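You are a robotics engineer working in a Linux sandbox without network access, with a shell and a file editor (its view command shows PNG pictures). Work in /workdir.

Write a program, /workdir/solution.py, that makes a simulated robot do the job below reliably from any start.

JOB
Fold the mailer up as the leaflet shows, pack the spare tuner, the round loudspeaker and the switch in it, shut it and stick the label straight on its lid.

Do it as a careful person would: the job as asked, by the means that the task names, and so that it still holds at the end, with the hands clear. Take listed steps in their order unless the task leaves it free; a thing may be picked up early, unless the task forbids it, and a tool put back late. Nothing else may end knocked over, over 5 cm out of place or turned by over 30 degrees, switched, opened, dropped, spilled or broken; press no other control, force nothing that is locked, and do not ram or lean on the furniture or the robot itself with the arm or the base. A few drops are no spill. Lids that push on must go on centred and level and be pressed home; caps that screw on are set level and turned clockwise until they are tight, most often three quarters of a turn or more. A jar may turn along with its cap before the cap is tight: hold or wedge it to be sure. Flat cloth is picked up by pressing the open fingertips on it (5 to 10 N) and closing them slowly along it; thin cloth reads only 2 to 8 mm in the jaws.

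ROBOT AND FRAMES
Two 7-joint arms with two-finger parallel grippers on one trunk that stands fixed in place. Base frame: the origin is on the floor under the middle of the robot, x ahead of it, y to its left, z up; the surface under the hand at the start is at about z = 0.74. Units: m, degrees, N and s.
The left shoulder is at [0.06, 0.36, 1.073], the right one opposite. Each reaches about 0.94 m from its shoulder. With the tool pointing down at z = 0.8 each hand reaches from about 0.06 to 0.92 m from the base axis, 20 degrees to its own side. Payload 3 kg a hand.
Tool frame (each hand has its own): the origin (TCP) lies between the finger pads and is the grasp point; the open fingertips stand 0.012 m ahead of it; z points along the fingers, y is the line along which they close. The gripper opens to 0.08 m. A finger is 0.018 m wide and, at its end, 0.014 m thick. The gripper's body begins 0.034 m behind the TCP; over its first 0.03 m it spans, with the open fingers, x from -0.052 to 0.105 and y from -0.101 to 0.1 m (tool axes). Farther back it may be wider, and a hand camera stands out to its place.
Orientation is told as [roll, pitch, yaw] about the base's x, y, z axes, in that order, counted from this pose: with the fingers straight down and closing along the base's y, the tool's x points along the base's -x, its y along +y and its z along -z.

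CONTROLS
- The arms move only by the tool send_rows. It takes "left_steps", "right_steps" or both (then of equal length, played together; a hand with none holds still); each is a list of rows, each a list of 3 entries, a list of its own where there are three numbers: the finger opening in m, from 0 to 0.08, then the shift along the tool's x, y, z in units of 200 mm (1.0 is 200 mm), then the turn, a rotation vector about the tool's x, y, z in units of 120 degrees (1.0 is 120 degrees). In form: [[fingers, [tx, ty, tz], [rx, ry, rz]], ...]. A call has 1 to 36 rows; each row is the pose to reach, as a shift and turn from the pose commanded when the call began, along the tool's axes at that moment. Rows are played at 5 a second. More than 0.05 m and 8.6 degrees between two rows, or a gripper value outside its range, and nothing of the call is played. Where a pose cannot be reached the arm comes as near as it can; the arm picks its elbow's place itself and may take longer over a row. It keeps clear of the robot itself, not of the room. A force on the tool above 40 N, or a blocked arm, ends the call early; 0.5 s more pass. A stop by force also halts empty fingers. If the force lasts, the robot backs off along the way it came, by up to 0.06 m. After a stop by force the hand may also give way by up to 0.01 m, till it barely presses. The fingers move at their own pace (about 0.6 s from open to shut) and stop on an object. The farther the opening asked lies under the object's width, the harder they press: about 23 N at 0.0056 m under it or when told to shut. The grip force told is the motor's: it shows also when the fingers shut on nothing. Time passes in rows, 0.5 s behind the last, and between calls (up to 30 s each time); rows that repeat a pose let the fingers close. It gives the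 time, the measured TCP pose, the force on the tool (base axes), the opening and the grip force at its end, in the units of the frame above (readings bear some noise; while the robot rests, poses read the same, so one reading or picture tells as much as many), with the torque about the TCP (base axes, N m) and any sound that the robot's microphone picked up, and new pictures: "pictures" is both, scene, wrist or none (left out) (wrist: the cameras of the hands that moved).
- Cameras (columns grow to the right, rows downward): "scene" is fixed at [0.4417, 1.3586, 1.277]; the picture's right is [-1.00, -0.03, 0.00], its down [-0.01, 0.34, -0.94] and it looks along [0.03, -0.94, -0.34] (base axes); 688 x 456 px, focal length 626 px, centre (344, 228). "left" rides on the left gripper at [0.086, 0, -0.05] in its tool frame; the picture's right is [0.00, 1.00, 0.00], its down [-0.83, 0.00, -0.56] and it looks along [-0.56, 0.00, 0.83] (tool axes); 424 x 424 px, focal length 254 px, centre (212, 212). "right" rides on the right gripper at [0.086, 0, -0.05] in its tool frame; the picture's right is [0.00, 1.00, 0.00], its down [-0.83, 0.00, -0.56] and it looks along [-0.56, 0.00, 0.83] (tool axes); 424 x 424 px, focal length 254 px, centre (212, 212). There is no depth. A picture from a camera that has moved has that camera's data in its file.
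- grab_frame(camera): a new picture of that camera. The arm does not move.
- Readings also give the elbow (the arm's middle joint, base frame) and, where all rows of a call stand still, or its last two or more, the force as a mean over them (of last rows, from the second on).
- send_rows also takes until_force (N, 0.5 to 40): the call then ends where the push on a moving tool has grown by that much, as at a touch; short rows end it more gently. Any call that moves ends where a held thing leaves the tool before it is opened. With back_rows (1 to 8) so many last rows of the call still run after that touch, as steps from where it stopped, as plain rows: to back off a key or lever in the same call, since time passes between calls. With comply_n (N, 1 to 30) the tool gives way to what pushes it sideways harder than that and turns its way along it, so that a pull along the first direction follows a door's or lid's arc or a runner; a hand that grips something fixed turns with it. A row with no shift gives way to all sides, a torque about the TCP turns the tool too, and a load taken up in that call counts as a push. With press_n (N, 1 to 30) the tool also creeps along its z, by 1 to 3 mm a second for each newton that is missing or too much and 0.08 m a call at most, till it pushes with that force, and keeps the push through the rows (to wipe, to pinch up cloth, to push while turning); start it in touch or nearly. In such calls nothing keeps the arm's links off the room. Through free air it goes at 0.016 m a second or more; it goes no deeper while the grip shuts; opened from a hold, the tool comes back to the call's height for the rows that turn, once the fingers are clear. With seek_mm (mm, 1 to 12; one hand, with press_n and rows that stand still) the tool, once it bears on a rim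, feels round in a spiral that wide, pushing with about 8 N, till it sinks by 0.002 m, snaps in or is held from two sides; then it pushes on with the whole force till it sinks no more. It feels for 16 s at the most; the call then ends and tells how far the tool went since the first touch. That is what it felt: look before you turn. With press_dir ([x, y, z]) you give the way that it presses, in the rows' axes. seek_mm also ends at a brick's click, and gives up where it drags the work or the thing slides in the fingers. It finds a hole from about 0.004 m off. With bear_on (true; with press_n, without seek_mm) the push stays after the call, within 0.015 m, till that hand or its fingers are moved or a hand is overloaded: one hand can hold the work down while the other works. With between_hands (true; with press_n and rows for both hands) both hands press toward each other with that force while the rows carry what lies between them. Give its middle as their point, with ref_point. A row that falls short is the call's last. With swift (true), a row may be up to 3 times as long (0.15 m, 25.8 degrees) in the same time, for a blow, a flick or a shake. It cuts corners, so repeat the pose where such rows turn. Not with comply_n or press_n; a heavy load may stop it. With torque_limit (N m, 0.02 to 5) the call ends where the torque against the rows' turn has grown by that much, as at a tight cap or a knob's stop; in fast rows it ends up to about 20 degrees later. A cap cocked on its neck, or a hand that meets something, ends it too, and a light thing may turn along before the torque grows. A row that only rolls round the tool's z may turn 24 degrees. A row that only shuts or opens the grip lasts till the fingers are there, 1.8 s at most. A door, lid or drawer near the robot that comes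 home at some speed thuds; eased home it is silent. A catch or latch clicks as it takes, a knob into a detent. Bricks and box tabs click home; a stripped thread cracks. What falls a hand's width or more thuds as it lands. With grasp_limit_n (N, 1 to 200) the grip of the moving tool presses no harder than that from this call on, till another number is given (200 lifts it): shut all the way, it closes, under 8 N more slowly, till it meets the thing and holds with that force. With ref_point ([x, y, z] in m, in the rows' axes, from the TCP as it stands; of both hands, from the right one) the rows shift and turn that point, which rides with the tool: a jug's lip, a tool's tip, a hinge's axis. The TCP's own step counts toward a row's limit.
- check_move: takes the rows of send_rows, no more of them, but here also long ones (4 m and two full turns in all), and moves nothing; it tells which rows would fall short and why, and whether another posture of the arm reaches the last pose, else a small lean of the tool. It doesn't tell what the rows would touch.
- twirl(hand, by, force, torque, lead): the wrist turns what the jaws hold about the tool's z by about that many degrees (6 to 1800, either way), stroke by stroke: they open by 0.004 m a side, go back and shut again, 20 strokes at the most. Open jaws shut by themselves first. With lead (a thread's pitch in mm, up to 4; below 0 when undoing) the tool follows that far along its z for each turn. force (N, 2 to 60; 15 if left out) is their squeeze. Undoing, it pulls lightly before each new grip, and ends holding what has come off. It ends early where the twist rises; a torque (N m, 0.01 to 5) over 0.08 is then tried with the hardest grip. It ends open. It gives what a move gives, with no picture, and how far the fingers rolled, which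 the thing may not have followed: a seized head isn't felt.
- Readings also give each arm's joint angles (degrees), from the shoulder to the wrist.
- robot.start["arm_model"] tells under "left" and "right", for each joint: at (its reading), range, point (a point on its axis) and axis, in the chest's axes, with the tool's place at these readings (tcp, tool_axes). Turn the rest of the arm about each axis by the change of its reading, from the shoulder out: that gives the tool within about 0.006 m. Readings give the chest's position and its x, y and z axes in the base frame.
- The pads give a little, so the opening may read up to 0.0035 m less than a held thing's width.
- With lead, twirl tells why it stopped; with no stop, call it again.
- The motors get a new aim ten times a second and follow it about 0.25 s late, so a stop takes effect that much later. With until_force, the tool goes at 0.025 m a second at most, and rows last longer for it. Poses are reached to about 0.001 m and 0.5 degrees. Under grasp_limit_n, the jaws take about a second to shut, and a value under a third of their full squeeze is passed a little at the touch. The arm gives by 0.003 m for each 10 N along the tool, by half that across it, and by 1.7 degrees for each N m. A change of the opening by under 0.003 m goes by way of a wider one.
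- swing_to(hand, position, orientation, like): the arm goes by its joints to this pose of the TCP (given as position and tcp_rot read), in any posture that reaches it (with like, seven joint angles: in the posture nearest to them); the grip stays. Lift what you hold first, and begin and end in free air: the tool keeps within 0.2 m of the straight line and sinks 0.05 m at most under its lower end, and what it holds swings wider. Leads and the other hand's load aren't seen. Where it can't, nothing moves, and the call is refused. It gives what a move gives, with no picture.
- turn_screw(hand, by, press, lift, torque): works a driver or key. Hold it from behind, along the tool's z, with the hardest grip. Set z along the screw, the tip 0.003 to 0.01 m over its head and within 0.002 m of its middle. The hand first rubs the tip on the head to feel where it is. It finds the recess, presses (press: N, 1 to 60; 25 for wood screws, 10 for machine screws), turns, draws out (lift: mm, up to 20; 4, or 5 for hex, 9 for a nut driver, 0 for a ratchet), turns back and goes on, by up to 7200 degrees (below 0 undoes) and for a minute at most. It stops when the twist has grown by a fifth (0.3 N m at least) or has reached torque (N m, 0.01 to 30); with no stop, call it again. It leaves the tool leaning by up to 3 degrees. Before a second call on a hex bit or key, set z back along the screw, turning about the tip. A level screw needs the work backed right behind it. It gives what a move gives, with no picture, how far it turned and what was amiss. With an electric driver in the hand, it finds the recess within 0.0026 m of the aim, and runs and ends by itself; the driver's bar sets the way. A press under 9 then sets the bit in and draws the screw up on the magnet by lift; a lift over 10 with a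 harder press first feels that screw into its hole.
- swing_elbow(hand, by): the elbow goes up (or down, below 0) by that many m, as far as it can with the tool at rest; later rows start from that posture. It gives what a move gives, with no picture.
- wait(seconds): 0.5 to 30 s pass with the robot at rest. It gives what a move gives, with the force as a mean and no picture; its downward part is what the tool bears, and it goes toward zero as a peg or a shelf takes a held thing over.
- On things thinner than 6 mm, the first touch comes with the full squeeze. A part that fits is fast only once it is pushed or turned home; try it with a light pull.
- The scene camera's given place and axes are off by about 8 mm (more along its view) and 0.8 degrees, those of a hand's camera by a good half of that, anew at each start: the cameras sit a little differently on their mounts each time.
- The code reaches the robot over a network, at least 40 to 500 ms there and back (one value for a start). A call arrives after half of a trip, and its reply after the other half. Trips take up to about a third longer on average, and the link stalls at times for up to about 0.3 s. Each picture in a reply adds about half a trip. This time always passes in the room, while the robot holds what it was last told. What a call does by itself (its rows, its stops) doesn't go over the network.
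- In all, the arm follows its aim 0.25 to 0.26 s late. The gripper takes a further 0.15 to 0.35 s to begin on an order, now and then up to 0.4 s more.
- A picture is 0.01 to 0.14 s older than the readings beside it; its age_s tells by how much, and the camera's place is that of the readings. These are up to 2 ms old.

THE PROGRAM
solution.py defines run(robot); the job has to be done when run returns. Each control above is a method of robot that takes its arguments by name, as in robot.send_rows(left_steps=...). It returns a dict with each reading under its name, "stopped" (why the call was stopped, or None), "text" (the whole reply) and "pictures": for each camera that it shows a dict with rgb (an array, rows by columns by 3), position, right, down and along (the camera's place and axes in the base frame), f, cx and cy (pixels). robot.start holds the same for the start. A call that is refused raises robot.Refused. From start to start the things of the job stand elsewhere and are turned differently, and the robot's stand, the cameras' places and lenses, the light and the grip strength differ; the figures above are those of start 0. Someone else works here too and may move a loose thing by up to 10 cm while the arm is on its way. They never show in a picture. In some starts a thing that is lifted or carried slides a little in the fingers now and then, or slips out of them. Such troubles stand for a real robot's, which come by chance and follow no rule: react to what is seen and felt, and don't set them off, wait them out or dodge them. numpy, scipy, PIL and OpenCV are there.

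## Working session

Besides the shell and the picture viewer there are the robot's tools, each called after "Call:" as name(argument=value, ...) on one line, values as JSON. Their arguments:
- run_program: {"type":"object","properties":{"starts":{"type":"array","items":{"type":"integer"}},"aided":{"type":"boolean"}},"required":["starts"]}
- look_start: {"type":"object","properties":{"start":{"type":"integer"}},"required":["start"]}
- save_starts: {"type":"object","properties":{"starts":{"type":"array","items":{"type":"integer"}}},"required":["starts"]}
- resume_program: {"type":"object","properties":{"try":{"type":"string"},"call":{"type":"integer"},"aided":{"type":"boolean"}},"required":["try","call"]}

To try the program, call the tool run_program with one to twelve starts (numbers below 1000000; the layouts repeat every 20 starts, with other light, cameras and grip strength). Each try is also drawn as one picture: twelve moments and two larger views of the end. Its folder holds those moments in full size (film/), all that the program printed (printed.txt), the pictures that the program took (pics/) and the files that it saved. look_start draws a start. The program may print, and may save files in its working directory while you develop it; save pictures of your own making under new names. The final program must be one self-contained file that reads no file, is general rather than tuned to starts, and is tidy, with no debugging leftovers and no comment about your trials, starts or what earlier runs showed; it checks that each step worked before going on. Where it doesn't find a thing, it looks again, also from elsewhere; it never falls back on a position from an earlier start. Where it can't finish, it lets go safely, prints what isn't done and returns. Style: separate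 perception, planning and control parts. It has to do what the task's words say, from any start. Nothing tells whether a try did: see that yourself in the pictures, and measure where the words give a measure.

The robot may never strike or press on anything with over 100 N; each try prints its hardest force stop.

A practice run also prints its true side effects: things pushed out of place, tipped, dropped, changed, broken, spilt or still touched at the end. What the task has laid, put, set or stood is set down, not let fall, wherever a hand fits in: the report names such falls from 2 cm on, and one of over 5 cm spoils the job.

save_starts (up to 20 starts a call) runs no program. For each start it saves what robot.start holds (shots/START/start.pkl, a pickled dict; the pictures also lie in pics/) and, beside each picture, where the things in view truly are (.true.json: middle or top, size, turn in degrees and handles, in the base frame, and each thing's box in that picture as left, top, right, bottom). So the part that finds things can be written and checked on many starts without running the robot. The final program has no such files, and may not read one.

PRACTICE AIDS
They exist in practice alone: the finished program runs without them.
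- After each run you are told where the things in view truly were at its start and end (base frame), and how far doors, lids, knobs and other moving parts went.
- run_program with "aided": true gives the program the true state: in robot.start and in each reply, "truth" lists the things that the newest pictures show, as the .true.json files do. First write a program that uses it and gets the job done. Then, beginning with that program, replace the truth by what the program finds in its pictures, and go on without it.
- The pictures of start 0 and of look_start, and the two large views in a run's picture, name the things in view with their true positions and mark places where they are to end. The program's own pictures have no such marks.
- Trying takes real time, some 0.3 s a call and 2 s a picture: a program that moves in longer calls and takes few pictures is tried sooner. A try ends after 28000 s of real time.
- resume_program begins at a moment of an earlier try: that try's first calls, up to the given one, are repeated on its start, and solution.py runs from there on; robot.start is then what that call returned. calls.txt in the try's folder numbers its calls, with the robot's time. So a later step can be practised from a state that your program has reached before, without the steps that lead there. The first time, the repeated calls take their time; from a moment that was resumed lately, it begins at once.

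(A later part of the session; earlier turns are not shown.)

```bash
cd /workdir && ls && ls dev src && wc -l src/*.py dev/*.py && cat src/geom.py
```

```text
dev
old
pics
runs
shots
solution.py
src
start0
view
dev:
build.py
clear.py
dbg.py
dry.py
dryall.sh
hinges.py
last.sh
lib.py
lv.sh
maps.py
matplotlib_free.py
mk.py
mont.py
pl.py
rect.py
rooms.pkl
rooms.py
sum.sh
summ.py
t1.py
t2.py
x0.py
x1.py
x2.py
x3.py
x4.py
x5.py
x6.py
x7.py
x8.py

src:
ctl.py
geom.py
percep.py
plan.py
steps.py
   115 src/ctl.py
   232 src/geom.py
   240 src/percep.py
   429 src/plan.py
   560 src/steps.py
    11 dev/build.py
    56 dev/clear.py
   104 dev/dbg.py
    55 dev/dry.py
    19 dev/hinges.py
   116 dev/lib.py
    24 dev/maps.py
     3 dev/matplotlib_free.py
     4 dev/mk.py
    14 dev/mont.py
    20 dev/pl.py
    22 dev/rect.py
    11 dev/rooms.py
    11 dev/summ.py
    11 dev/t1.py
    21 dev/t2.py
    12 dev/x0.py
    23 dev/x1.py
    54 dev/x2.py
    36 dev/x3.py
    47 dev/x4.py
    35 dev/x5.py
    14 dev/x6.py
    20 dev/x7.py
    19 dev/x8.py
  2338 total
import re
from functools import partial

import cv2
import numpy as np
from scipy import ndimage, optimize
from scipy.spatial.transform import Rotation

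TABLE = 740.0
HANDS = ('left', 'right')
SIDE = {'left': -1, 'right': 1}
OTHER = {'left': 'right', 'right': 'left'}
SHOULDER = {'left': (60.0, 360.0), 'right': (60.0, -360.0)}
FLIP = np.diag([1.0, -1.0, -1.0])


def vec(*values):
    return np.array(values, float)


def sin(degrees):
    return np.sin(np.radians(degrees))


def cos(degrees):
    return np.cos(np.radians(degrees))


def bearing(v):
    return np.degrees(np.arctan2(v[1], v[0]))


def wrap(angle, middle=0.0, period=360.0):
    """The angle, shifted by whole periods to lie nearest to middle."""
    return (angle - middle + period / 2) % period - period / 2 + middle


def span(first, last, step):
    """Evenly spaced values from first to last, at most step apart."""
    return np.linspace(first, last, max(1, int(np.ceil(abs(last - first) / step))) + 1)


def turn(axis, degrees):
    return cv2.Rodrigues(np.asarray(axis, float) * np.radians(degrees))[0]


def yaw_matrix(degrees):
    return turn((0, 0, 1), degrees)


def tool_axes(posture):
    """Tool axes for (azimuth of the camera's side, pitch towards that side, roll)."""
    return Rotation.from_euler('ZYX', posture, degrees=True).as_matrix() @ FLIP


def posture_of(axes):
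    return Rotation.from_matrix(axes @ FLIP).as_euler('ZYX', degrees=True)


def make_pose(point, posture, grip, at=(0, 0, 0)):
    """The pose [x, y, z, azimuth, pitch, roll, grip] that puts the tool's point `at` on `point`."""
    return np.r_[np.asarray(point, float) - tool_axes(posture) @ np.asarray(at, float), posture, grip]


def shifted(pose, x=0.0, y=0.0, z=0.0, grip=None):
    pose = pose + vec(x, y, z, 0, 0, 0, 0)
    if grip is not None:
        pose[..., 6] = grip
    return pose


def swung(pose, pivot, axis, degrees):
    """The pose, turned about an axis through the pivot."""
    rotation = turn(axis, degrees)
    return np.r_[pivot + rotation @ (pose[:3] - pivot), posture_of(rotation @ tool_axes(pose[3:6])), pose[6]]


class Frame:
    """A level frame: an origin and a yaw in the robot's base frame."""

    def __init__(self, origin, yaw):
        self.origin, self.yaw = np.array(origin, float), float(yaw)
        self.axes = yaw_matrix(yaw)

    def to_base(self, points):
        return np.asarray(points, float) @ self.axes.T + self.origin

    def to_local(self, points):
        return (np.asarray(points, float) - self.origin) @ self.axes

    def place(self, poses):
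        """Poses of this frame as poses of the base frame."""
        poses = np.array(poses, float)
        poses[..., :3] = self.to_base(poses[..., :3])
        poses[..., 3] += self.yaw
        return poses

    def moved(self, x=0.0, y=0.0, z=0.0, yaw=0.0):
        """This frame, shifted along its own axes and turned."""
        return Frame(self.to_base((x, y, z)), self.yaw + yaw)

    def local(self, poses):
        poses = np.array(poses, float)
        poses[..., :3] = self.to_local(poses[..., :3])
        poses[..., 3] -= self.yaw
        return poses


# The blank lies in its own frame: origin under the middle of the base, y towards the lid.
CARD = 3.0
BASE_X, BASE_Y, WALL, EAR_X, TOP, INNER = 93.2, 53.5, 55.0, 90.0, 6.9, 52.0
LID_Y, TUCK_Y, TUCK, WING_X = 108.5, 212.0, 48.0, 82.0
SIDE_WALL, LID_TOP = 9.5, 55.5
LABEL_X, LABEL_Y = 40.0, 33.0


def mirrored(half):
    return half + [(-x, y) for x, y in reversed(half) if x]


def panel_table():
    """Per panel: its parent, a point of its crease, the way it extends, and its flat outline."""
    ear = [(90, 55.3), (134.5, 55.3), (138.5, 59), (138.5, 90), (114, 104.1), (90, 105.6)]
    panels = {
        'base': (None, (0, 0), (0, 1), mirrored([(93.2, -53.5), (93.2, 53.5)])),
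        'front wall': ('base', (0, -53.5), (0, -1),
                       mirrored([(0, -97), (8, -100), (11, -108), (90, -108), (90, -53.5)])),
        'back wall': ('base', (0, 53.5), (0, 1), mirrored([(90, 53.5), (90, 108.5)])),
        'lid': ('back wall', (0, 108.5), (0, 1), mirrored([(82, 108.5), (82, 212)])),
        'tuck flap': ('lid', (0, 212), (0, 1),
                      mirrored([(76.7, 212), (76.7, 238), (74.3, 249), (66.5, 257), (55.5, 259.8)])),
    }
    for name, s in SIDE.items():
        side = {
            'front ear': ('front wall', 90, [(x, -y) for x, y in ear]),
            'back ear': ('back wall', 90, ear),
            'outer wall': ('base', 93.2, [(93.2, -54.3), (148.2, -54.3), (148.2, 54.3), (93.2, 54.3)]),
            'wall top': (name + ' outer wall', 148.2, [(148.2, -50), (155.1, -50), (155.1, 50), (148.2, 50)]),
            'inner wall': (name + ' wall top', 155.1,
                           [(155.1, -50), (207.4, -47.5), (207.4, 47.5), (155.1, 50)]),
            'lid wing': ('lid', 82, [(82, 112), (90, 113), (97, 116), (104, 122), (112, 131),
                                     (127.1, 154), (127.1, 188.6), (82, 205)]),
        }
        for part, (parent, crease, outline) in side.items():
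            panels[f'{name} {part}'] = (parent, (s * crease, 0), (s, 0), [(s * x, y) for x, y in outline])
    return panels


PANELS = panel_table()


def panel_motion(name, angles):
    """Rotation and shift that take a panel from the flat blank to where these crease angles put it."""
    parent, crease, outward, _ = PANELS[name]
    if parent is None:
        return np.eye(3), np.zeros(3)
    rotation, shift = panel_motion(parent, angles)
    own = turn((outward[1], -outward[0], 0), angles.get(name, 0.0))
    pivot = vec(*crease, CARD / 2)
    return rotation @ own, shift + rotation @ (pivot - own @ pivot)


def panel_points(name, angles, flat):
    rotation, shift = panel_motion(name, angles)
    return np.asarray(flat, float) @ rotation.T + shift


class Shape:
    """Slabs of one thickness, hinged to each other, and the blend of log colours in which they stand out."""

    def __init__(self, panels, thickness, blend, spacing):
        self.panels, self.thickness, self.blend = panels, thickness, np.float32(blend)
        self.corners, self.rims = {}, {}
        for name, (_, _, _, outline) in panels.items():
            corners, rim = np.array(outline, float), []
            for first, last in zip(corners, np.roll(corners, -1, 0)):
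                length = np.linalg.norm(last - first)
                count = max(1, round(length / spacing))
                for point in first + np.outer(np.arange(0.5, count) / count, last - first):
                    rim.append([(*point, 0), (*point, thickness), (*point + (last - first) / length, thickness)])
            self.rims[name] = np.array(rim)
            self.corners[name] = np.array([[(*point, z) for point in corners] for z in (0, thickness)])
        self.owner = np.repeat(list(panels), [len(rim) for rim in self.rims.values()])

    def bent(self, points, angles):
        """Each panel's points, where these crease angles put them."""
        motions, moved = {None: (np.eye(3), np.zeros(3))}, {}
        for name, (parent, crease, outward, _) in self.panels.items():
            rotation, shift = motions[parent]
            own = turn((outward[1], -outward[0], 0), angles.get(name, 0.0))
            pivot = vec(*crease, self.thickness / 2)
            motions[name] = rotation, shift = rotation @ own, shift + rotation @ (pivot - own @ pivot)
            moved[name] = points[name] @ rotation.T + shift
        return moved


def slab(outline, thickness, blend, spacing):
    return Shape({'slab': (None, (0, 0), (0, 1), outline)}, thickness, blend, spacing)


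def oblong(width, first, last):
    return mirrored([(width / 2, first), (width / 2, last)])


class Thing:
    """A shape at a place, with the angles of its creases."""

    def __init__(self, shape, frame, angles=()):
        self.shape, self.frame, self.angles = shape, frame, dict(angles)

    def rims(self):
        """Along every panel's rim: a point of its lower face, one of its upper face, and the next one there."""
        return self.frame.to_base(np.concatenate(list(self.shape.bent(self.shape.rims, self.angles).values())))

    def faces(self):
        return [self.frame.to_base(faces) for faces in self.shape.bent(self.shape.corners, self.angles).values()]


BRIGHT_TAN, TAN, RED = (-3, 7, -3), (-5, 10.3, -5), (5, -5, 0)
WHITE, GREY, DARK = (0, 0, 1), (-1.5, 0, 1.5), (-1.5, 0, 0.5)
BLANK = Shape(PANELS, CARD, BRIGHT_TAN, 6)
MAILER = Shape(PANELS, CARD, TAN, 6)
BOARD = slab(oblong(150, -120, 120), 6, BRIGHT_TAN, 8)
LABEL = slab(oblong(80, -33, 33), 0.3, WHITE, 3)
FEEDER = slab(oblong(120, -8.4, 109.6), 75, GREY, 6)
LEAFLET, LEAFLET_SLOPE = slab(oblong(420, 0, 328), 2, WHITE, 10), 54.0
# Per part: the piece of it that shows best, and how high over the part's bottom that begins.
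PART_SHAPES = {
    'loudspeaker': (slab([(16.5 * cos(a), 16.5 * sin(a)) for a in range(0, 360, 12)], 10, GREY, 4), 12),
    'tuner': (slab(oblong(61, -20, 20), 15, GREY, 3), 0),
    'switch': (slab(oblong(36, -11.5, 11.5), 19, DARK, 3), 0),
}
```

```bash
cd /workdir && cat src/percep.py
```

```text
class View:
    """A hand camera's picture. `mount` is how the camera sits off its told place, and how its blur shifts edges."""

    def __init__(self, picture, mount):
        self.mount = mount
        self.position = 1000 * np.array(picture['position'])
        self.axes = np.array([picture['right'], picture['down'], picture['along']])
        self.lens = np.array([[picture['f'], 0, picture['cx'] - 0.5], [0, picture['f'], picture['cy'] - 0.5], [0, 0, 1]])
        self.rgb = np.float32(picture['rgb'])
        rows, columns = np.indices(self.rgb.shape[:2])
        self.blind = (rows > 280) & (np.abs(columns - picture['cx']) > 90)
        self.blind[[0, -1]] = self.blind[:, [0, -1]] = True

    def camera(self, mount=None):
        """The projection matrix and the camera's true place."""
        mount = self.mount if mount is None else mount
        return self.lens @ turn(mount[3:6], 1) @ self.axes, self.position + mount[:3] @ self.axes

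    def project(self, points, mount=None):
        matrix, position = self.camera(mount)
        scaled = (points - position) @ matrix.T
        return scaled[..., :2] / np.maximum(scaled[..., 2:], 20)

    def ground(self, pixels, height):
        """The points at this height that these pixels show."""
        matrix, position = self.camera()
        rays = np.insert(np.asarray(pixels, float), 2, 1, -1) @ np.linalg.inv(matrix).T
        return position + rays * ((height - position[2]) / rays[..., 2])[..., None]

    def channel(self, blend, blur):
        """A blend of the log colours; not a number where the fingers are."""
        return np.where(self.blind, np.nan, np.log(cv2.GaussianBlur(self.rgb, (0, 0), blur) + 6) @ np.float32(blend))


def sample(image, pixels):
    pixels = np.float32(pixels)
    return cv2.remap(image, pixels[..., 0], pixels[..., 1], cv2.INTER_LINEAR, borderMode=cv2.BORDER_REPLICATE)


def silhouette(view, thing):
    """The rim points on the thing's outline in this view: their indices, their pixels and the outward normals."""
    pixels = view.project(thing.rims())
    corner = np.clip(pixels.min((0, 1)), -400, 400) - 8
    mask = np.zeros(np.int32(np.clip(pixels.max((0, 1)) - corner + 9, 9, 1200))[::-1], np.uint8)
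    for faces in thing.faces():
        lower, upper = np.int32(8 * (view.project(faces) - corner))
        for polygon in (lower, upper, *np.stack([lower, upper, np.roll(upper, 1, 0), np.roll(lower, 1, 0)], 1)):
            cv2.fillPoly(mask, [polygon], 255, shift=3)
    along = pixels[:, 2] - pixels[:, 1]
    normals = along[:, ::-1] * (1, -1) / (np.linalg.norm(along, axis=1, keepdims=True) + 1e-9)
    index, normals = np.tile(np.arange(len(pixels)), 2), np.r_[normals, -normals]
    face = np.int32(((pixels[index, 1] - pixels[index, 0]) * normals).sum(1) > 0)
    probes = pixels[index, face, None] - corner + normals[:, None] * vec(-2, 2.5, 5)[:, None]
    inside, *outside = sample(mask, probes).T > 127
    keep = inside & ~np.any(outside, 0)
    return (index[keep], face[keep]), pixels[index, face][keep], normals[keep]


def search(views, thing, xs, ys, yaws, reach):
    """The place on this grid at which the thing's outline shows the most contrast, probed `reach` mm to either side."""
    origins = np.stack(np.meshgrid(xs, ys, thing.frame.origin[2]), -1).reshape(-1, 3)
    scores = np.zeros((len(yaws), len(origins)))
    for view in views:
        index, pixels, normals = silhouette(view, thing)
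        points = thing.rims()[index]
        outward = view.ground(pixels + normals, points[:, 2]) - points
        outward *= reach / np.linalg.norm(outward, axis=1, keepdims=True)
        probes = thing.frame.to_local([points - outward, points + outward])[:, ::len(points) // 100 + 1]
        image, (matrix, position) = view.channel(thing.shape.blend, 0.7 + reach / 10), view.camera()
        shifts = np.float32(matrix @ (origins - position).T)
        for k, yaw in enumerate(yaws):
            u, v, w = np.float32(matrix @ yaw_matrix(yaw) @ probes.reshape(-1, 3).T)[..., None] + shifts[:, None]
            w = np.maximum(w, 20)
            inside, outside = np.split(cv2.remap(image, u / w, v / w, cv2.INTER_NEAREST, borderMode=cv2.BORDER_REPLICATE), 2)
            scores[k] += np.nan_to_num(np.clip(inside - outside, -0.4, 0.4)).mean(0)
    k, best = np.unravel_index(scores.argmax(), scores.shape)
    return Thing(thing.shape, Frame(origins[best], yaws[k]), thing.angles)


def narrow(views, thing, shift, swing, step):
    """Search round the thing's place, so far and by so many degrees to either side."""
    (x, y, _), yaw = thing.frame.origin, thing.frame.yaw
    radius = np.linalg.norm((thing.rims() - thing.frame.origin)[..., :2], axis=2).mean()
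    return search(views, thing, span(x - shift, x + shift, step), span(y - shift, y + shift, step),
                  span(yaw - swing, yaw + swing, np.degrees(step / radius)), step)


def edges(view, thing, radius):
    """For the outline's points in sight: their indices, the normals, how far out the edge is, and its contrast."""
    index, pixels, normals = silhouette(view, thing)
    offsets = np.arange(-radius - 3, radius + 3.1, 0.5)
    lines = pixels[:, None] + offsets[:, None] * normals[:, None]
    beside = [lines + side * normals[:, None, ::-1] * (1, -1) for side in (-1.2, 0, 1.2)]
    image = view.channel(thing.shape.blend, 0.7)
    profile = np.mean([sample(image, line) for line in beside], 0)
    colours = np.mean([sample(view.rgb, line) for line in beside], 0)
    contrast = np.nan_to_num(profile[:, 2:-10] - profile[:, 10:-2])
    rough = (contrast * np.exp(-0.5 * (offsets[6:-6] / (radius + 1)) ** 2)).argmax(1)
    rows, window = np.arange(len(rough))[:, None], rough[:, None] + np.arange(1, 11)
    steep = np.linalg.norm(colours[rows, window + 1] - colours[rows, window], axis=2)
    weight = np.maximum(steep - 0.4 * steep.max(1, keepdims=True), 1e-6) ** 2
    found = (weight * (offsets[window] + 0.25)).sum(1) / weight.sum(1)
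    seen = np.isfinite(profile).all(1)
    return ((index[0][seen], index[1][seen]), pixels[seen], normals[seen], found[seen],
            contrast[rows[:, 0], rough][seen])


MOUNT_SPREAD = vec(5, 5, 5, 0.6, 0.6, 0.6, 0.5)


def fit(views, thing, slack=(), calibrate=False, radii=(6, 4, 3, 2, 2)):
    """Move the thing, and bend the creases named in `slack`, till its outline meets the edges in all the views."""
    slack, shape, guess = dict(slack), thing.shape, thing
    mounts = list({id(view.mount): view.mount for view in views}.values()) if calibrate else []
    spread = np.r_[30, 30, 10, list(slack.values()), np.tile(MOUNT_SPREAD, len(mounts))]
    values = np.concatenate([np.zeros(3 + len(slack)), *mounts])

    def unpack(values):
        angles = {name: guess.angles.get(name, 0.0) + change for name, change in zip(slack, values[3:])}
        trial = dict(zip(map(id, mounts), values[3 + len(slack):].reshape(-1, len(MOUNT_SPREAD))))
        return Thing(shape, guess.frame.moved(values[0], values[1], 0, values[2]), {**guess.angles, **angles}), trial

    def misfits(values, found):
        thing, trial = unpack(values)
        rims, parts = thing.rims(), []
        for view, (index, pixels, normals, offsets, contrast) in zip(views, found):
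            mount = trial.get(id(view.mount), view.mount)
            error = ((view.project(rims[index], mount) - pixels) * normals).sum(1) + mount[6] - offsets
            parts.append(error[contrast > 0.15])
        return np.concatenate([*parts, values / spread])

    for radius in radii:
        found = [edges(view, thing, radius) for view in views]
        values = optimize.least_squares(misfits, values, args=(found,), loss='cauchy', f_scale=radius / 4,
                                        x_scale=spread, diff_step=None, max_nfev=5).x
        thing, trial = unpack(values)
        for mount in mounts:
            mount[:] = trial[id(mount)]
    return thing


def agreement(views, thing, panels=None):
    """Of the outline's points in sight (on these panels), the share that has an edge close by."""
    close = []
    for view in views:
        index, _, _, offsets, contrast = edges(view, thing, 2)
        chosen = np.isin(thing.shape.owner[index[0]], panels or list(thing.shape.panels))
        close.extend(((np.abs(offsets - view.mount[6]) < 1.5) & (contrast > 0.15))[chosen])
    return sum(close) / (len(close) + 5)


def find_blank(views):
    blank = Thing(BLANK, Frame((450, 0, TABLE), -90))
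    blank = search(views, blank, span(250, 700, 10), span(-350, 350, 10), np.arange(0, 360, 5), 10)
    return narrow(views, blank, 12, 5, 4)


def find_board(views):
    board = Thing(BOARD, Frame((500, 350, TABLE), 0))
    board = search(views, board, span(250, 850, 8), span(100, 650, 8), np.arange(0, 180, 5), 8)
    return fit(views, narrow(views, board, 9, 5, 3))


def find_label(views):
    """The label on its feeder; it juts out towards the robot."""
    label = Thing(LABEL, Frame((450, -350, TABLE + FEEDER.thickness), -90))
    label = search(views, label, span(230, 700, 5), span(-620, -50, 5), span(-160, -20, 7), 5)
    return fit(views, narrow(views, label, 6, 7, 2), radii=(4, 3, 2, 2))


def find_leaflet(views):
    leaflet = Thing(LEAFLET, Frame((680, 0, TABLE), -90), {'slab': LEAFLET_SLOPE})
    leaflet = search(views, leaflet, span(520, 900, 8), span(-320, 320, 10), span(-126, -54, 2), 10)
    return fit(views, narrow(views, leaflet, 12, 2, 4))


def confirm(views, thing, least=0.65):
    """The thing, fitted to these views, if they show it about there."""
    thing = fit(views, thing, radii=(5, 3, 2, 2))
    return thing if agreement(views, thing) > least else None


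def best_bend(views, thing, name):
    """The thing with this crease at the angle that gives its outline the most contrast."""
    images, options = [view.channel(thing.shape.blend, 1.0) for view in views], []
    for angle in range(0, 131, 4):
        bent, score = Thing(thing.shape, thing.frame, {**thing.angles, name: angle}), 0.0
        for view, image in zip(views, images):
            _, pixels, normals = silhouette(view, bent)
            inside, outside = sample(image, [pixels - 3 * normals, pixels + 3 * normals])
            score += np.nansum(np.clip(inside - outside, -0.3, 0.3) - 0.1)
        options.append((score - abs(angle - thing.angles.get(name, 0)) / 100, bent))
    return max(options, key=lambda option: option[0])[1]


def find_mailer(views, mailer, doubtful):
    """The partly folded mailer: near its last place or, failing that, farther off."""
    slack = {name: 5.0 for name in PANELS if name in doubtful or mailer.angles.get(name)}
    if 'back wall' in slack:
        slack.update({'lid': 3.0, 'tuck flap': 4.0})
    options = []
    for shift, swing, step in ((16, 6, 4), (130, 40, 8)):
        found = narrow(views, mailer, shift, swing, step)
        for name in doubtful:
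            found = best_bend(views, found, name)
        found = fit(views, found, slack, radii=(9, 6, 4, 3, 2, 2))
        options.append((agreement(views, found), found))
        if options[-1][0] > 0.7:
            break
    return max(options, key=lambda option: option[0])[1]


def find_part(views, name, middle, reach, board):
    """A part within reach of a point, on its board or on the table; the switch's x axis points along its lever."""
    shape, lift = PART_SHAPES[name]
    part = Thing(shape, Frame((*middle[:2], TABLE + BOARD.thickness + lift), 0))
    xs, ys = (span(value - reach, value + reach, 4) for value in middle[:2])
    part = search(views, part, xs, ys, [0] if name == 'loudspeaker' else range(0, 180, 10), 4)
    if (np.abs(board.to_local(part.frame.origin)[:2]) > (75, 120)).any():
        part.frame = part.frame.moved(z=-BOARD.thickness)
    part = confirm(views, narrow(views, part, 6, 10, 2))
    if part and name == 'switch':
        ends = part.frame.to_base([[(way * x, 0, 11) for x in range(24, 34, 2)] for way in (1, -1)])
        ahead, behind = sum(np.nan_to_num(sample(view.channel(RED, 0.7), view.project(ends))).sum(1) for view in views)
        part.frame = part.frame.moved(yaw=180 * (behind > ahead))
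    return part


def table_edge(views, axis, places, along):
    """Of these places on an axis, the one where the table's red-brown begins."""
    points = np.stack(np.meshgrid(places, along, TABLE, indexing='ij'), -1)[:, :, 0][..., [axis, 1 - axis, 2]]
    step = 10 * np.eye(3)[axis]
    gains = []
    for view in views:
        image = view.channel(RED, 1.2)
        gains.append(sample(image, view.project(points + step)) - sample(image, view.project(points - step)))
    gains = np.nan_to_num(np.clip(np.concatenate(gains, 1), -0.3, 0.3)).sum(1)
    return places[gains.argmax()]
```

```bash
cd /workdir && cat src/plan.py
```

```text
TIP, FINGER_X = 12.3, 8.6
HIGH = 285.0
STAND_X = 215.0
BACK_CHAIN = TUCK_Y + TUCK - BASE_Y
HAND_BODY = np.array([(x, y, -34) for x in (-18, 18) for y in (-101, -50, 50, 101)]
                     + [(x, y, -34) for x in (-52, 70, 105) for y in (-17, 17)]
                     + [(0, -103, -100), (0, 103, -100), (105, 0, -70)]
                     + [(46 * cos(a), 46 * sin(a), z) for a in range(0, 360, 90) for z in (-140, -215)])


def hand_points(poses):
    """The corners of the fingers, the gripper's body and the camera at these poses."""
    points = []
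    for pose in poses:
        fingers = [(x, side * (pose[6] / 2 + thickness), z)
                   for x in (-FINGER_X, FINGER_X) for side in (-1, 1) for thickness, z in ((14, TIP), (26, -30))]
        points.append(pose[:3] + np.r_[HAND_BODY, fingers] @ tool_axes(pose[3:6]).T)
    return np.concatenate(points)


def card_points(angles):
    """Points along the rims of the mailer's panels, in its own frame."""
    return Thing(MAILER, Frame((0, 0, 0), 0), angles).rims()[::4, 0]


class Room:
    """What stands round the mailer: blocks on the table, the leaflet, the wall on the right, the table's near edge."""

    def __init__(self, wall_y):
        self.blocks, self.leaflet, self.wall_y, self.edge_x = {}, None, wall_y, STAND_X

    def add(self, name, frame, half_x, half_y, height):
        self.blocks[name] = Frame((*frame.origin[:2], TABLE), frame.yaw), vec(half_x, half_y, height)

    def clearance(self, points):
        """How far each point is from the nearest obstacle; below zero inside of one."""
        distance = points[..., 1] - self.wall_y
        for frame, size in self.blocks.values():
            beyond = np.abs(frame.to_local(points)) - size
            distance = np.minimum(distance, np.linalg.norm(np.maximum(beyond, 0), axis=-1) + np.minimum(beyond.max(-1), 0))
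        if self.leaflet is not None:
            x, y, z = np.moveaxis(self.leaflet.to_local(points), -1, 0)
            face = np.maximum(z * cos(LEAFLET_SLOPE) - y * sin(LEAFLET_SLOPE), z - 268)
            distance = np.minimum(distance, np.maximum(face, np.maximum(np.abs(x) - 215, y - 280)))
        return distance

    def crowding(self, points, origins, yaw):
        """For each origin of the mailer, a cost that rises as its points near an obstacle or its base the table's edge."""
        placed = origins[:, None] + points @ yaw_matrix(yaw).T
        gap = np.minimum(self.clearance(placed), np.maximum(placed[..., 0] - STAND_X + 20, placed[..., 2] - TABLE)).min(1)
        margin = origins[:, 0] - BASE_X * abs(cos(yaw)) - BASE_Y * abs(sin(yaw)) - self.edge_x
        return 20 * np.logaddexp(0, -gap / 5) + 10 * np.logaddexp(0, -margin / 5)

    def drag_path(self, points, start, goal):
        """Frames that take the mailer with these points from start to goal, clear of what stands round it."""
        shift, swing = goal.origin - start.origin, wrap(goal.yaw - start.yaw)
        count = int(max(np.linalg.norm(shift) / 30, abs(swing) / 10)) + 1
        shares = np.r_[0, 0, np.linspace(0, 1, count + 1), 1, 1]
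        offsets = np.stack(np.meshgrid(span(-150, 150, 15), span(-150, 150, 15), 0), -1).reshape(-1, 3)
        detours = ((offsets[:, None] - offsets) ** 2).sum(2) / 50 ** 2
        direct = np.linalg.norm(offsets, axis=1).argmin()
        costs, choices = np.where(np.arange(len(offsets)) == direct, 0, np.inf), []
        for share in shares[1:]:
            choices.append((costs + detours).argmin(1))
            costs = (costs + detours).min(1) + self.crowding(points, start.origin + share * shift + offsets,
                                                             start.yaw + share * swing)
        frames, chosen = [], direct
        for share, choice in zip(shares[:0:-1], choices[::-1]):
            frames.append(Frame(start.origin + share * shift + offsets[chosen], start.yaw + share * swing))
            chosen = choice[chosen]
        return frames[::-1]


# Balls that fill an arm: along the forearm, across the wrist, and in the hand (their centres in the tool's frame).
HAND_BALLS = np.array([(0, 0, -207), (0, 0, -140), (0, -72, -66), (0, 0, -70), (0, 72, -66), (87, 0, -52)])
BALLS = vec(65, 60, 55, 50, 50, 55, 45, 45, 50, 45, 32, 40, 32, 24)


def gap_between(arms, others):
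    """For each outline of one arm, its gap to the outlines of the other; hand against hand is left to the paths."""
    gaps = np.linalg.norm(arms[:, None, :, None] - others[:, None], axis=4) - BALLS - BALLS[:, None]
    gaps[..., -5:, -5:] = np.inf
    return gaps.min((1, 2, 3))


def wrist_middle(hand, point):
    """The azimuth in the middle of what the wrist can turn to, with the tool at this point."""
    return bearing(np.asarray(point[:2]) - SHOULDER[hand]) + (225.0 if hand == 'right' else 135.0)


class ArmModel:
    """An arm's kinematics in the base frame, from the model that the robot tells at the start."""

    def __init__(self, start, hand):
        model, chest = start['arm_model'][hand], np.array(start['chest axes']).T
        origin = np.array(start['chest position'])
        self.hand = hand
        self.at, self.limits = np.array(model['at']), np.array(model['range'])
        self.points = 1000 * (np.array(model['point']) @ chest.T + origin)
        self.axes = np.array(model['axis']) @ chest.T
        self.tcp = 1000 * (chest @ model['tcp'] + origin)
        self.tool = chest @ np.array(model['tool_axes']).T

    def forward(self, joints):
        """For rows of joint angles: the joints' points with the TCP behind them, their axes, the tool's axes."""
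        count = len(joints)
        rotation, shift, points, axes = np.tile(np.eye(3), (count, 1, 1)), np.zeros((count, 3)), [], []
        for k, (point, axis) in enumerate(zip(self.points, self.axes)):
            own = Rotation.from_rotvec(np.outer(np.radians(joints[:, k] - self.at[k]), axis)).as_matrix()
            points.append(rotation @ point + shift)
            axes.append(rotation @ axis)
            rotation = rotation @ own
            shift = points[-1] - rotation @ point
        return np.stack(points + [rotation @ self.tcp + shift], 1), np.stack(axes, 1), rotation @ self.tool

    def outline(self, joints):
        """For rows of joint angles: the centres of the BALLS."""
        points, axes, tool = self.forward(np.atleast_2d(joints))
        wrist, tcp = points[:, 4], points[:, 7]
        return np.concatenate([np.linspace(points[:, 3], wrist, 6, axis=1),
                               wrist[:, None] + axes[:, 5, None] * vec(-45, 45)[:, None],
                               tcp[:, None] + HAND_BALLS @ tool.transpose(0, 2, 1)], 1)

    def approach(self, joints, pose, rounds):
        """Move by the least joint motion towards a pose, as the robot does; also gives points, Jacobians, misfits."""
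        for _ in range(rounds):
            points, axes, tool = self.forward(joints)
            jacobian = np.concatenate([np.cross(axes, points[:, 7:] - points[:, :7]) / 1000, axes], 2)
            error = np.c_[(pose[:3] - points[:, 7]) / 1000,
                          Rotation.from_matrix(tool_axes(pose[3:6]) @ tool.transpose(0, 2, 1)).as_rotvec()]
            square = jacobian.transpose(0, 2, 1) @ jacobian + 1e-4 * np.eye(6)
            step = np.degrees(jacobian @ np.linalg.solve(square, error[..., None]))[..., 0]
            joints = joints + step / np.maximum(1, np.abs(step).max(1, keepdims=True) / 30)
        return joints, points, jacobian, np.linalg.norm(error, axis=1)

    def strain(self, joints, points, jacobian, misfit, other, room):
        """How near each posture is to joint limits, singular poses, the other arm and the room."""
        margin = np.minimum(joints - self.limits[:, 0], self.limits[:, 1] - joints).min(1)
        weakest = np.linalg.svd(jacobian, compute_uv=False)[:, -1]
        balls = self.outline(joints)
        apart = np.full(len(joints), np.inf) if other is None else gap_between(balls, other)
        return np.c_[np.exp(np.minimum(9, (9 - margin) / 5)), np.exp((0.05 - weakest) / 0.025),
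                     np.exp((15 - apart) / 15), np.exp((room.wall_y + 130 - points[:, 2:7, 1].min(1)) / 20),
                     np.exp((20 - (room.clearance(balls) - BALLS)[:, :10].min(1)) / 10),
                     np.exp((1130 - points[:, 3, 2]) / 40), np.exp((170 + SIDE[self.hand] * points[:, 3, 1]) / 40),
                     np.abs(joints[:, 2]) / 400, 200 * misfit]

    def halfway(self, first, last):
        """A pose, with its joint angles, on the way between two postures, up and away from the trunk."""
        joints = (first + last)[None] / 2
        ends = self.forward(np.array([first, last]))[0][:, 7]
        point = np.r_[max(ends[:, 0].mean(), 480), ends[:, 1].mean(), ends[:, 2].max() + 20]
        pose = np.r_[point, posture_of(self.forward(joints)[2][0]), 0]
        return pose, self.approach(joints, pose, 12)[0][0]

    def best_posture(self, poses, other, room):
        """The joint angles at the first pose from which the arm follows all the poses most easily, and that strain."""
        random = np.random.default_rng(0)
        heading = SIDE[self.hand] * bearing(poses[0][:2] - self.points[0, :2])
        swivel = random.uniform(-50, 90, 90)
        seeds = np.c_[heading - swivel, random.uniform(-10, 45, 90), swivel, np.full(90, 130),
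                      random.uniform(-140, 140, 90), random.uniform(-15, 80, 90), random.uniform(-200, 110, 90)]
        joints = start = wrap(self.approach(seeds, poses[0], 25)[0], self.limits.mean(1))
        worst = 0
        for pose in dense(poses):
            state = self.approach(joints, pose, 3)
            joints, worst = state[0], np.maximum(worst, self.strain(*state, other, room))
        best = worst.sum(1).argmin()
        self.worst = worst[best]
        return start[best], worst[best].sum()


def dense(poses, step=35.0, angle=12.0):
    """The path with poses put in between, each azimuth reached the short way round."""
    out = [np.array(poses[0], float)]
    for pose in poses[1:]:
        pose = np.r_[pose[:3], wrap(pose[3], out[-1][3]), pose[4:]]
        change = pose - out[-1]
        count = int(np.ceil(max(np.linalg.norm(change[:3]) / step, np.linalg.norm(change[3:6]) / angle, 1e-6)))
        out.extend(np.linspace(out[-1], pose, count + 1)[1:])
    return np.array(out)


def raised(pose, height):
    return np.r_[pose[:2], max(pose[2], height), pose[3:]]


def from_above(poses):
    return np.array([raised(poses[0], TABLE + HIGH), *poses])


def on_side(side, poses):
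    """Poses that were planned for the mailer's right, for the given side."""
    poses = np.array(poses, float)
    if side == 'left':
        poses[..., [0, 5]] *= -1
        poses[..., 3] = 180 - poses[..., 3]
    return poses


def best_place(room, models, start, angles, work):
    """Where there is room for the mailer, and for each stage of the hands' work: {hand: poses}."""
    points = np.concatenate([card_points(angles), *[hand_points(poses) for stage in work for poses in stage.values()]])
    points = points[np.unique(np.round(points / 6), axis=0, return_index=True)[1]]
    origins = np.stack(np.meshgrid(span(330, 570, 15), span(-240, 210, 15), TABLE), -1).reshape(-1, 3)
    liking = (((origins[:, :2] - (490, 0)) / (150, 250)) ** 2).sum(1) + np.linalg.norm(origins - start.origin, axis=1) / 500
    yaws = span(-130, -50, 10)
    costs = np.concatenate([room.crowding(points, origins, yaw) + liking + ((yaw + 90) / 30) ** 2 for yaw in yaws])
    places = np.concatenate([np.c_[origins, np.full(len(origins), yaw)] for yaw in yaws])
    shunned, options = np.zeros(len(costs)), []
    for _ in range(12):
        k = (costs + shunned).argmin()
        frame, strains = Frame(places[k, :3], places[k, 3]), []
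        for stage in work:
            beside = None
            for hand, poses in stage.items():
                joints, strain = models[hand].best_posture(from_above(frame.place(poses)), beside, room)
                beside = models[hand].outline(joints)
                strains.append(strain)
        options.append((costs[k] + sum(strains), frame))
        log('     place', places[k], 'cost %.1f' % costs[k], 'crowd %.1f' % room.crowding(points, places[k:k + 1, :3], places[k, 3])[0], np.array(strains))
        shunned += sum(strains) * np.exp(-(((places - places[k]) / (50, 60, 1, 15)) ** 2).sum(1))
        if (costs + shunned).min() > min(cost for cost, _ in options) - 0.6 * len(strains):
            break
    return min(options, key=lambda option: option[0])[1]


def press_pose(x, y, posture, grip, z=CARD):
    """The fingertips stand over this place, their lowest corner at this height."""
    droop = np.abs(tool_axes(posture)[2, :2]) @ (FINGER_X - 1, grip / 2 + 13)
    return make_pose((x, y, z + droop), posture, grip, (0, 0, TIP))


def arc_point(crease, outward, angle, radius, under):
    """A point of a panel that stands at this angle, `under` below the middle of the card."""
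    reach = radius * cos(angle) + under * sin(angle)
    return vec(crease[0] + outward[0] * reach, crease[1] + outward[1] * reach,
               CARD / 2 + radius * sin(angle) - under * cos(angle))


def push_pose(crease, outward, length, angle, posture, grip, gap=0.0, depth=9.0):
    """The fingers' narrow side pushes a panel from behind: at its rim while it is low, then on its face."""
    axes = tool_axes(posture)
    face = -np.sign(axes[:2, 0] @ outward)
    slope = bearing((-axes[:2, 2] @ outward, -axes[2, 2]))
    if angle <= slope:
        point, at = arc_point(crease, outward, angle, length, CARD / 2), (face * (FINGER_X + gap), 0, TIP - depth)
    else:
        point, at = arc_point(crease, outward, angle, length - depth, CARD / 2 + gap), (face * FINGER_X, 0, TIP)
    return make_pose(point, posture, grip, at)


def prise_pose(angle, radius, x, azimuth):
    """The edges of the fingertips bear on the front wall's rim, the wall being at this angle."""
    point = arc_point((x, -BASE_Y), (0, -1), angle, radius, CARD / 2)
    return make_pose(point, (azimuth, 0, 0), 50, (FINGER_X * sin(azimuth), 0, TIP))


def ear_pose(wall, angle, gap=0.0):
    """One finger of the open hand stands behind the right ear of a wall, the ear being at this angle."""
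    way = -1 if wall == 'front' else 1
    along, push = vec(cos(angle), -way * sin(angle)), vec(-sin(angle), -way * cos(angle))
    if wall == 'front':
        hinge, posture, height = vec(EAR_X, -BASE_Y), (-90, 0, 0), 26
    else:
        hinge = vec(EAR_X, BASE_Y + np.interp(angle, (0, 40, 90, 160), (6, 0, 0, 8)))
        posture = [np.interp(angle, (0, 20, 80, 160), values)
                   for values in ((-32, -45, -90, -85), (24, 22, 18, 24), (0, 0, 0, 6))]
        height = np.interp(angle, (0, 90), (26, 30))
    radius = np.interp(angle, (0, 45, 90, 135), (39, 35, 34, 37))
    middle = hinge + radius * along - (gap + CARD / 2 + np.abs(push) @ (8.0, 8.6)) * push
    return make_pose((*middle, height), posture, 80, (0, 47, 6))


def rolled(pose, angle):
    """A pose whose camera side faces right, rolled with the box about the right crease."""
    crease = vec(BASE_X, 0, CARD / 2)
    return np.r_[crease + turn((0, 1, 0), angle) @ (pose[:3] - crease), pose[3], pose[4] + angle, pose[5:]]


def flap_pose(angle, gap=0.0):
    """The shut fingers stand behind the rim of the right flap, the flap being at this angle."""
    rim = arc_point((BASE_X, 0), (1, 0), angle, 114, CARD / 2)
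    return make_pose(rim, (-90, 0, 0), 0, (0, 14 + gap, TIP - 11))


def roll_pose(angle, grip, pitch=0.0):
    """The inner finger has pushed the right inner wall over by this angle; the outer one stands outside."""
    crease = vec(BASE_X - TOP * sin(angle / 2), 0, CARD / 2 + WALL + TOP * cos(angle / 2))
    along, outside = vec(-sin(angle), 0, cos(angle)), vec(cos(angle), 0, sin(angle))
    point = crease + 42 * along + outside * CARD / 2
    return make_pose(point, (-90, pitch, 0), grip, (0, grip / 2 + np.interp(angle, (80, 100), (13, 1)), TIP))


def front_hold(hand, x, lean):
    """The open jaws stand astride the front wall, towards the hand's own side."""
    return on_side(hand, make_pose((x, -BASE_Y, 42), (0, lean, 0), 44))


def side_hold(hand):
    return on_side(hand, make_pose((BASE_X - 3.5, -28, 42), (-90, 22, 0), 34))


def back_wall_pose(angle, gap=0.0):
    """The shut fingers stand behind the tuck flap's rim, the back wall being at this angle."""
    rim = arc_point((-50, BASE_Y), (0, 1), angle, BACK_CHAIN, CARD / 2 + gap)
    return make_pose(rim, (180, 15, 0), 0, (0, -14, TIP - 14))


# Per part: its width in the jaws, how high over its bottom the fingertips stand, the hand's posture in the mailer,
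# and the grips: the camera's side as seen from the part, the jaws' place along the part, the part's place in the mailer.
PARTS = {
    'loudspeaker': dict(width=33, over=10, posture=(-90, 12, 0), grips=[(a, 0, (5, 8)) for a in (180, 135, 225, 90)]),
    'tuner': dict(width=40, over=5, posture=(-90, 0, -14), grips=[(0, 15, (-46.5, -2)), (180, -15, (-46.5, -2))]),
    'switch': dict(width=23, over=6, posture=(-90, 0, 14), grips=[(180, 0, (52.5, -17)), (0, 0, (52.5, -6))]),
}


def carry_path(name, grip, part, box):
    """In the mailer's frame: from the jaws round the part, low over the table and over the wall, to the mailer's floor."""
    width, over, posture, grips = PARTS[name].values()
    facing, along, (x, y) = grips[grip]
    point = part.to_base((along, 0, over - PART_SHAPES[name][1]))
    azimuth = wrap(part.yaw + facing, wrist_middle('left', point))
    pick = make_pose(point, (azimuth, posture[1], 0), min(80, width + 34), (0, 0, TIP))
    away = np.r_[point[:2] - SHOULDER['left'], 0]
    distance = np.linalg.norm(away)
    pick = swung(pick, point, np.cross((0, 0, 1), away) / distance, np.clip((305 - distance) / 5, 0, 8))
    pick[3] = wrap(pick[3], azimuth)
    pick = box.local(pick)
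    if posture[2]:
        inward = np.sign(x) * width / 2
        place = make_pose((x - inward, y - along * cos(facing), CARD + 0.5), posture, pick[6], (0, inward, TIP + over))
    else:
        place = raised(make_pose((x, y, CARD + over), posture, pick[6], (0, 0, TIP)), 28.5)
    place[3] = wrap(place[3] + box.yaw, wrist_middle('left', box.origin)) - box.yaw
    beside = np.r_[-215, -40, 62, place[3:]]
    return np.array([pick, *np.linspace(raised(pick, 62), beside, 4), raised(beside, 108), raised(place, 108), place])


def lid_point(lid, along, outside=0.0, x=0.0, tuck=None):
    """A point of the lid, which leans forward by `lid`; with the tuck flap's angle, a point of that flap."""
    point, angle = vec(x, BASE_Y, CARD / 2 + WALL), lid
    if tuck is not None:
        point, angle = lid_point(lid, TUCK_Y - LID_Y, x=x), lid + tuck
    return point + along * vec(0, -sin(angle), cos(angle)) + outside * vec(0, cos(angle), sin(angle))


def wing_pose(angle, gap=0.0):
    """A corner of one fingertip stands behind the right wing, the wing being at this angle."""
    hinge = lid_point(np.interp(angle, (0, 20, 60, 100, 160), (0, 5, 4, 0, -6)), 58, x=WING_X)
    along, outside = vec(cos(angle), -sin(angle), 0), vec(sin(angle), cos(angle), 0)
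    radius = np.interp(angle, (0, 45), (31, 36))
    posture = [np.interp(angle, (0, 30, 160), values) for values in ((-5, -15, -85), (32, 31, 26), (0, 1, 8))]
    return make_pose(hinge + radius * along + (gap + CARD / 2) * outside, posture, 80, (-FINGER_X, 54, TIP))


def fork_pose(angle, grip):
    """The jaws stand loosely round the right end of the tuck flap, and lean forward by this angle."""
    crease = lid_point(0, 0, x=50, tuck=0)
    return swung(make_pose(crease + (0, 0, 10), (0, 12, 0), grip, (0, 0, TIP)), crease, (1, 0, 0), angle)


# The angles of the lid and of the tuck flap on the way down: pushed by the flap alone, then with a hand on each.
TUCK_ALONE = [(0, 34), (1, 45), (3, 60), (5, 70), (8, 80), (14, 85), (20, 88), (28, 90), (36, 92)]
TUCK_GUIDED = [(36, 92), (44, 102), (50, 114), (56, 116), (62, 115), (68, 112)]


def tuck_pose(lid, tuck, gap=0.0):
    """The fingertips bear on the tuck flap: first with their ends on its rim, then with their edges on its face."""
    angle = lid + tuck
    pitch = np.interp(angle, (105, 165), (15, 30))
    radius = np.interp(angle, (105, 106, 165), (TUCK, TUCK - FINGER_X, 31))
    at = (-FINGER_X if angle > 105.5 else 0, 0, TIP + gap)
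    return make_pose(lid_point(lid, radius, CARD / 2, 28, tuck), (-90, pitch, 0), 40, at)


def lid_pose(lid, gap=0.0):
    """The fingertips bear on the middle of the lid from behind."""
    posture = (90, np.interp(lid, (60, 90), (20, 0)), 0)
    return make_pose(lid_point(lid, 52, CARD / 2 + gap, -28), posture, 40, (-FINGER_X, 0, TIP))


LABEL_PLACE = Frame((15, 0, LID_TOP), 0)


def label_pose(slope, swing, grip, bend):
    """In the label's frame: the lower pad, sloping and swung to the left, meets the near edge, bent up by `bend`."""
    edge = vec(0, -11 - 22 * cos(bend), 22 * sin(bend))
    pose = make_pose(edge, (0, 0, 90 - slope), grip, (0, grip / 2, 0))
    axes = tool_axes(pose[3:6])
    pose = swung(pose, pose[:3] + (TIP - 7) * axes[:, 2], axes[:, 1], abs(swing))
    return on_side('right' if swing >= 0 else 'left', pose)


def label_approach(slope, swing):
    """In the label's frame: the lower pad passes under the jutting edge and bends it up."""
    under = label_pose(slope, swing, 16, 0)
    return np.array([shifted(under, y=-22, z=20), shifted(under, y=-22, z=-3), shifted(under, z=-3),
                     *[shifted(label_pose(slope, swing, 16, bend), y=2 - bend / 15) for bend in (0, 10, 18)]])


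def label_work(hand, slope, swing):
    """In the mailer's frame: where one hand lays the label on the lid, and where the other presses it on."""
    return {hand: [LABEL_PLACE.place(shifted(label_pose(slope, swing, 16, 20), y=-2, grip=0))],
            OTHER[hand]: [LABEL_PLACE.place(press_pose(0, 24, (90, 28, 0), 14, 1))]}


def label_grips(room, models, label, box):
    """The ways to hold the label, the easiest first: the hand, its slope and its swing."""
    options = []
    for hand in HANDS:
        for slope, swing in ((34, 0), (44, 0), (54, 0), (37, 30), (37, -30), (46, 30), (46, -30), (46, 50), (46, -50)):
            paths = [(hand, label.place(label_approach(slope, swing)[1::4]))]
            paths += [(worker, box.place(shifted(poses, z=8))) for worker, poses in label_work(hand, slope, swing).items()]
            cost = slope / 20 + abs(swing) / 50 + (hand == 'left')
            for worker, poses in paths:
                cost += models[worker].best_posture(from_above(poses), None, room)[1]
                cost += np.exp((TABLE + 3 - hand_points(poses)[:, 2].min()) / 3)
            options.append((cost, hand, slope, swing))
    log('   label grips', [(round(float(c), 1), *r) for c, *r in sorted(options)[:3]])
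    return [option[1:] for option in sorted(options)[:6]]


def view_pose(target, distance, posture):
    """The hand's camera looks at the target with the part of its picture that the fingers leave free."""
    return make_pose(target, posture, 80, vec(86, 0, -50) + distance * vec(-sin(22), 0, cos(22)))
```

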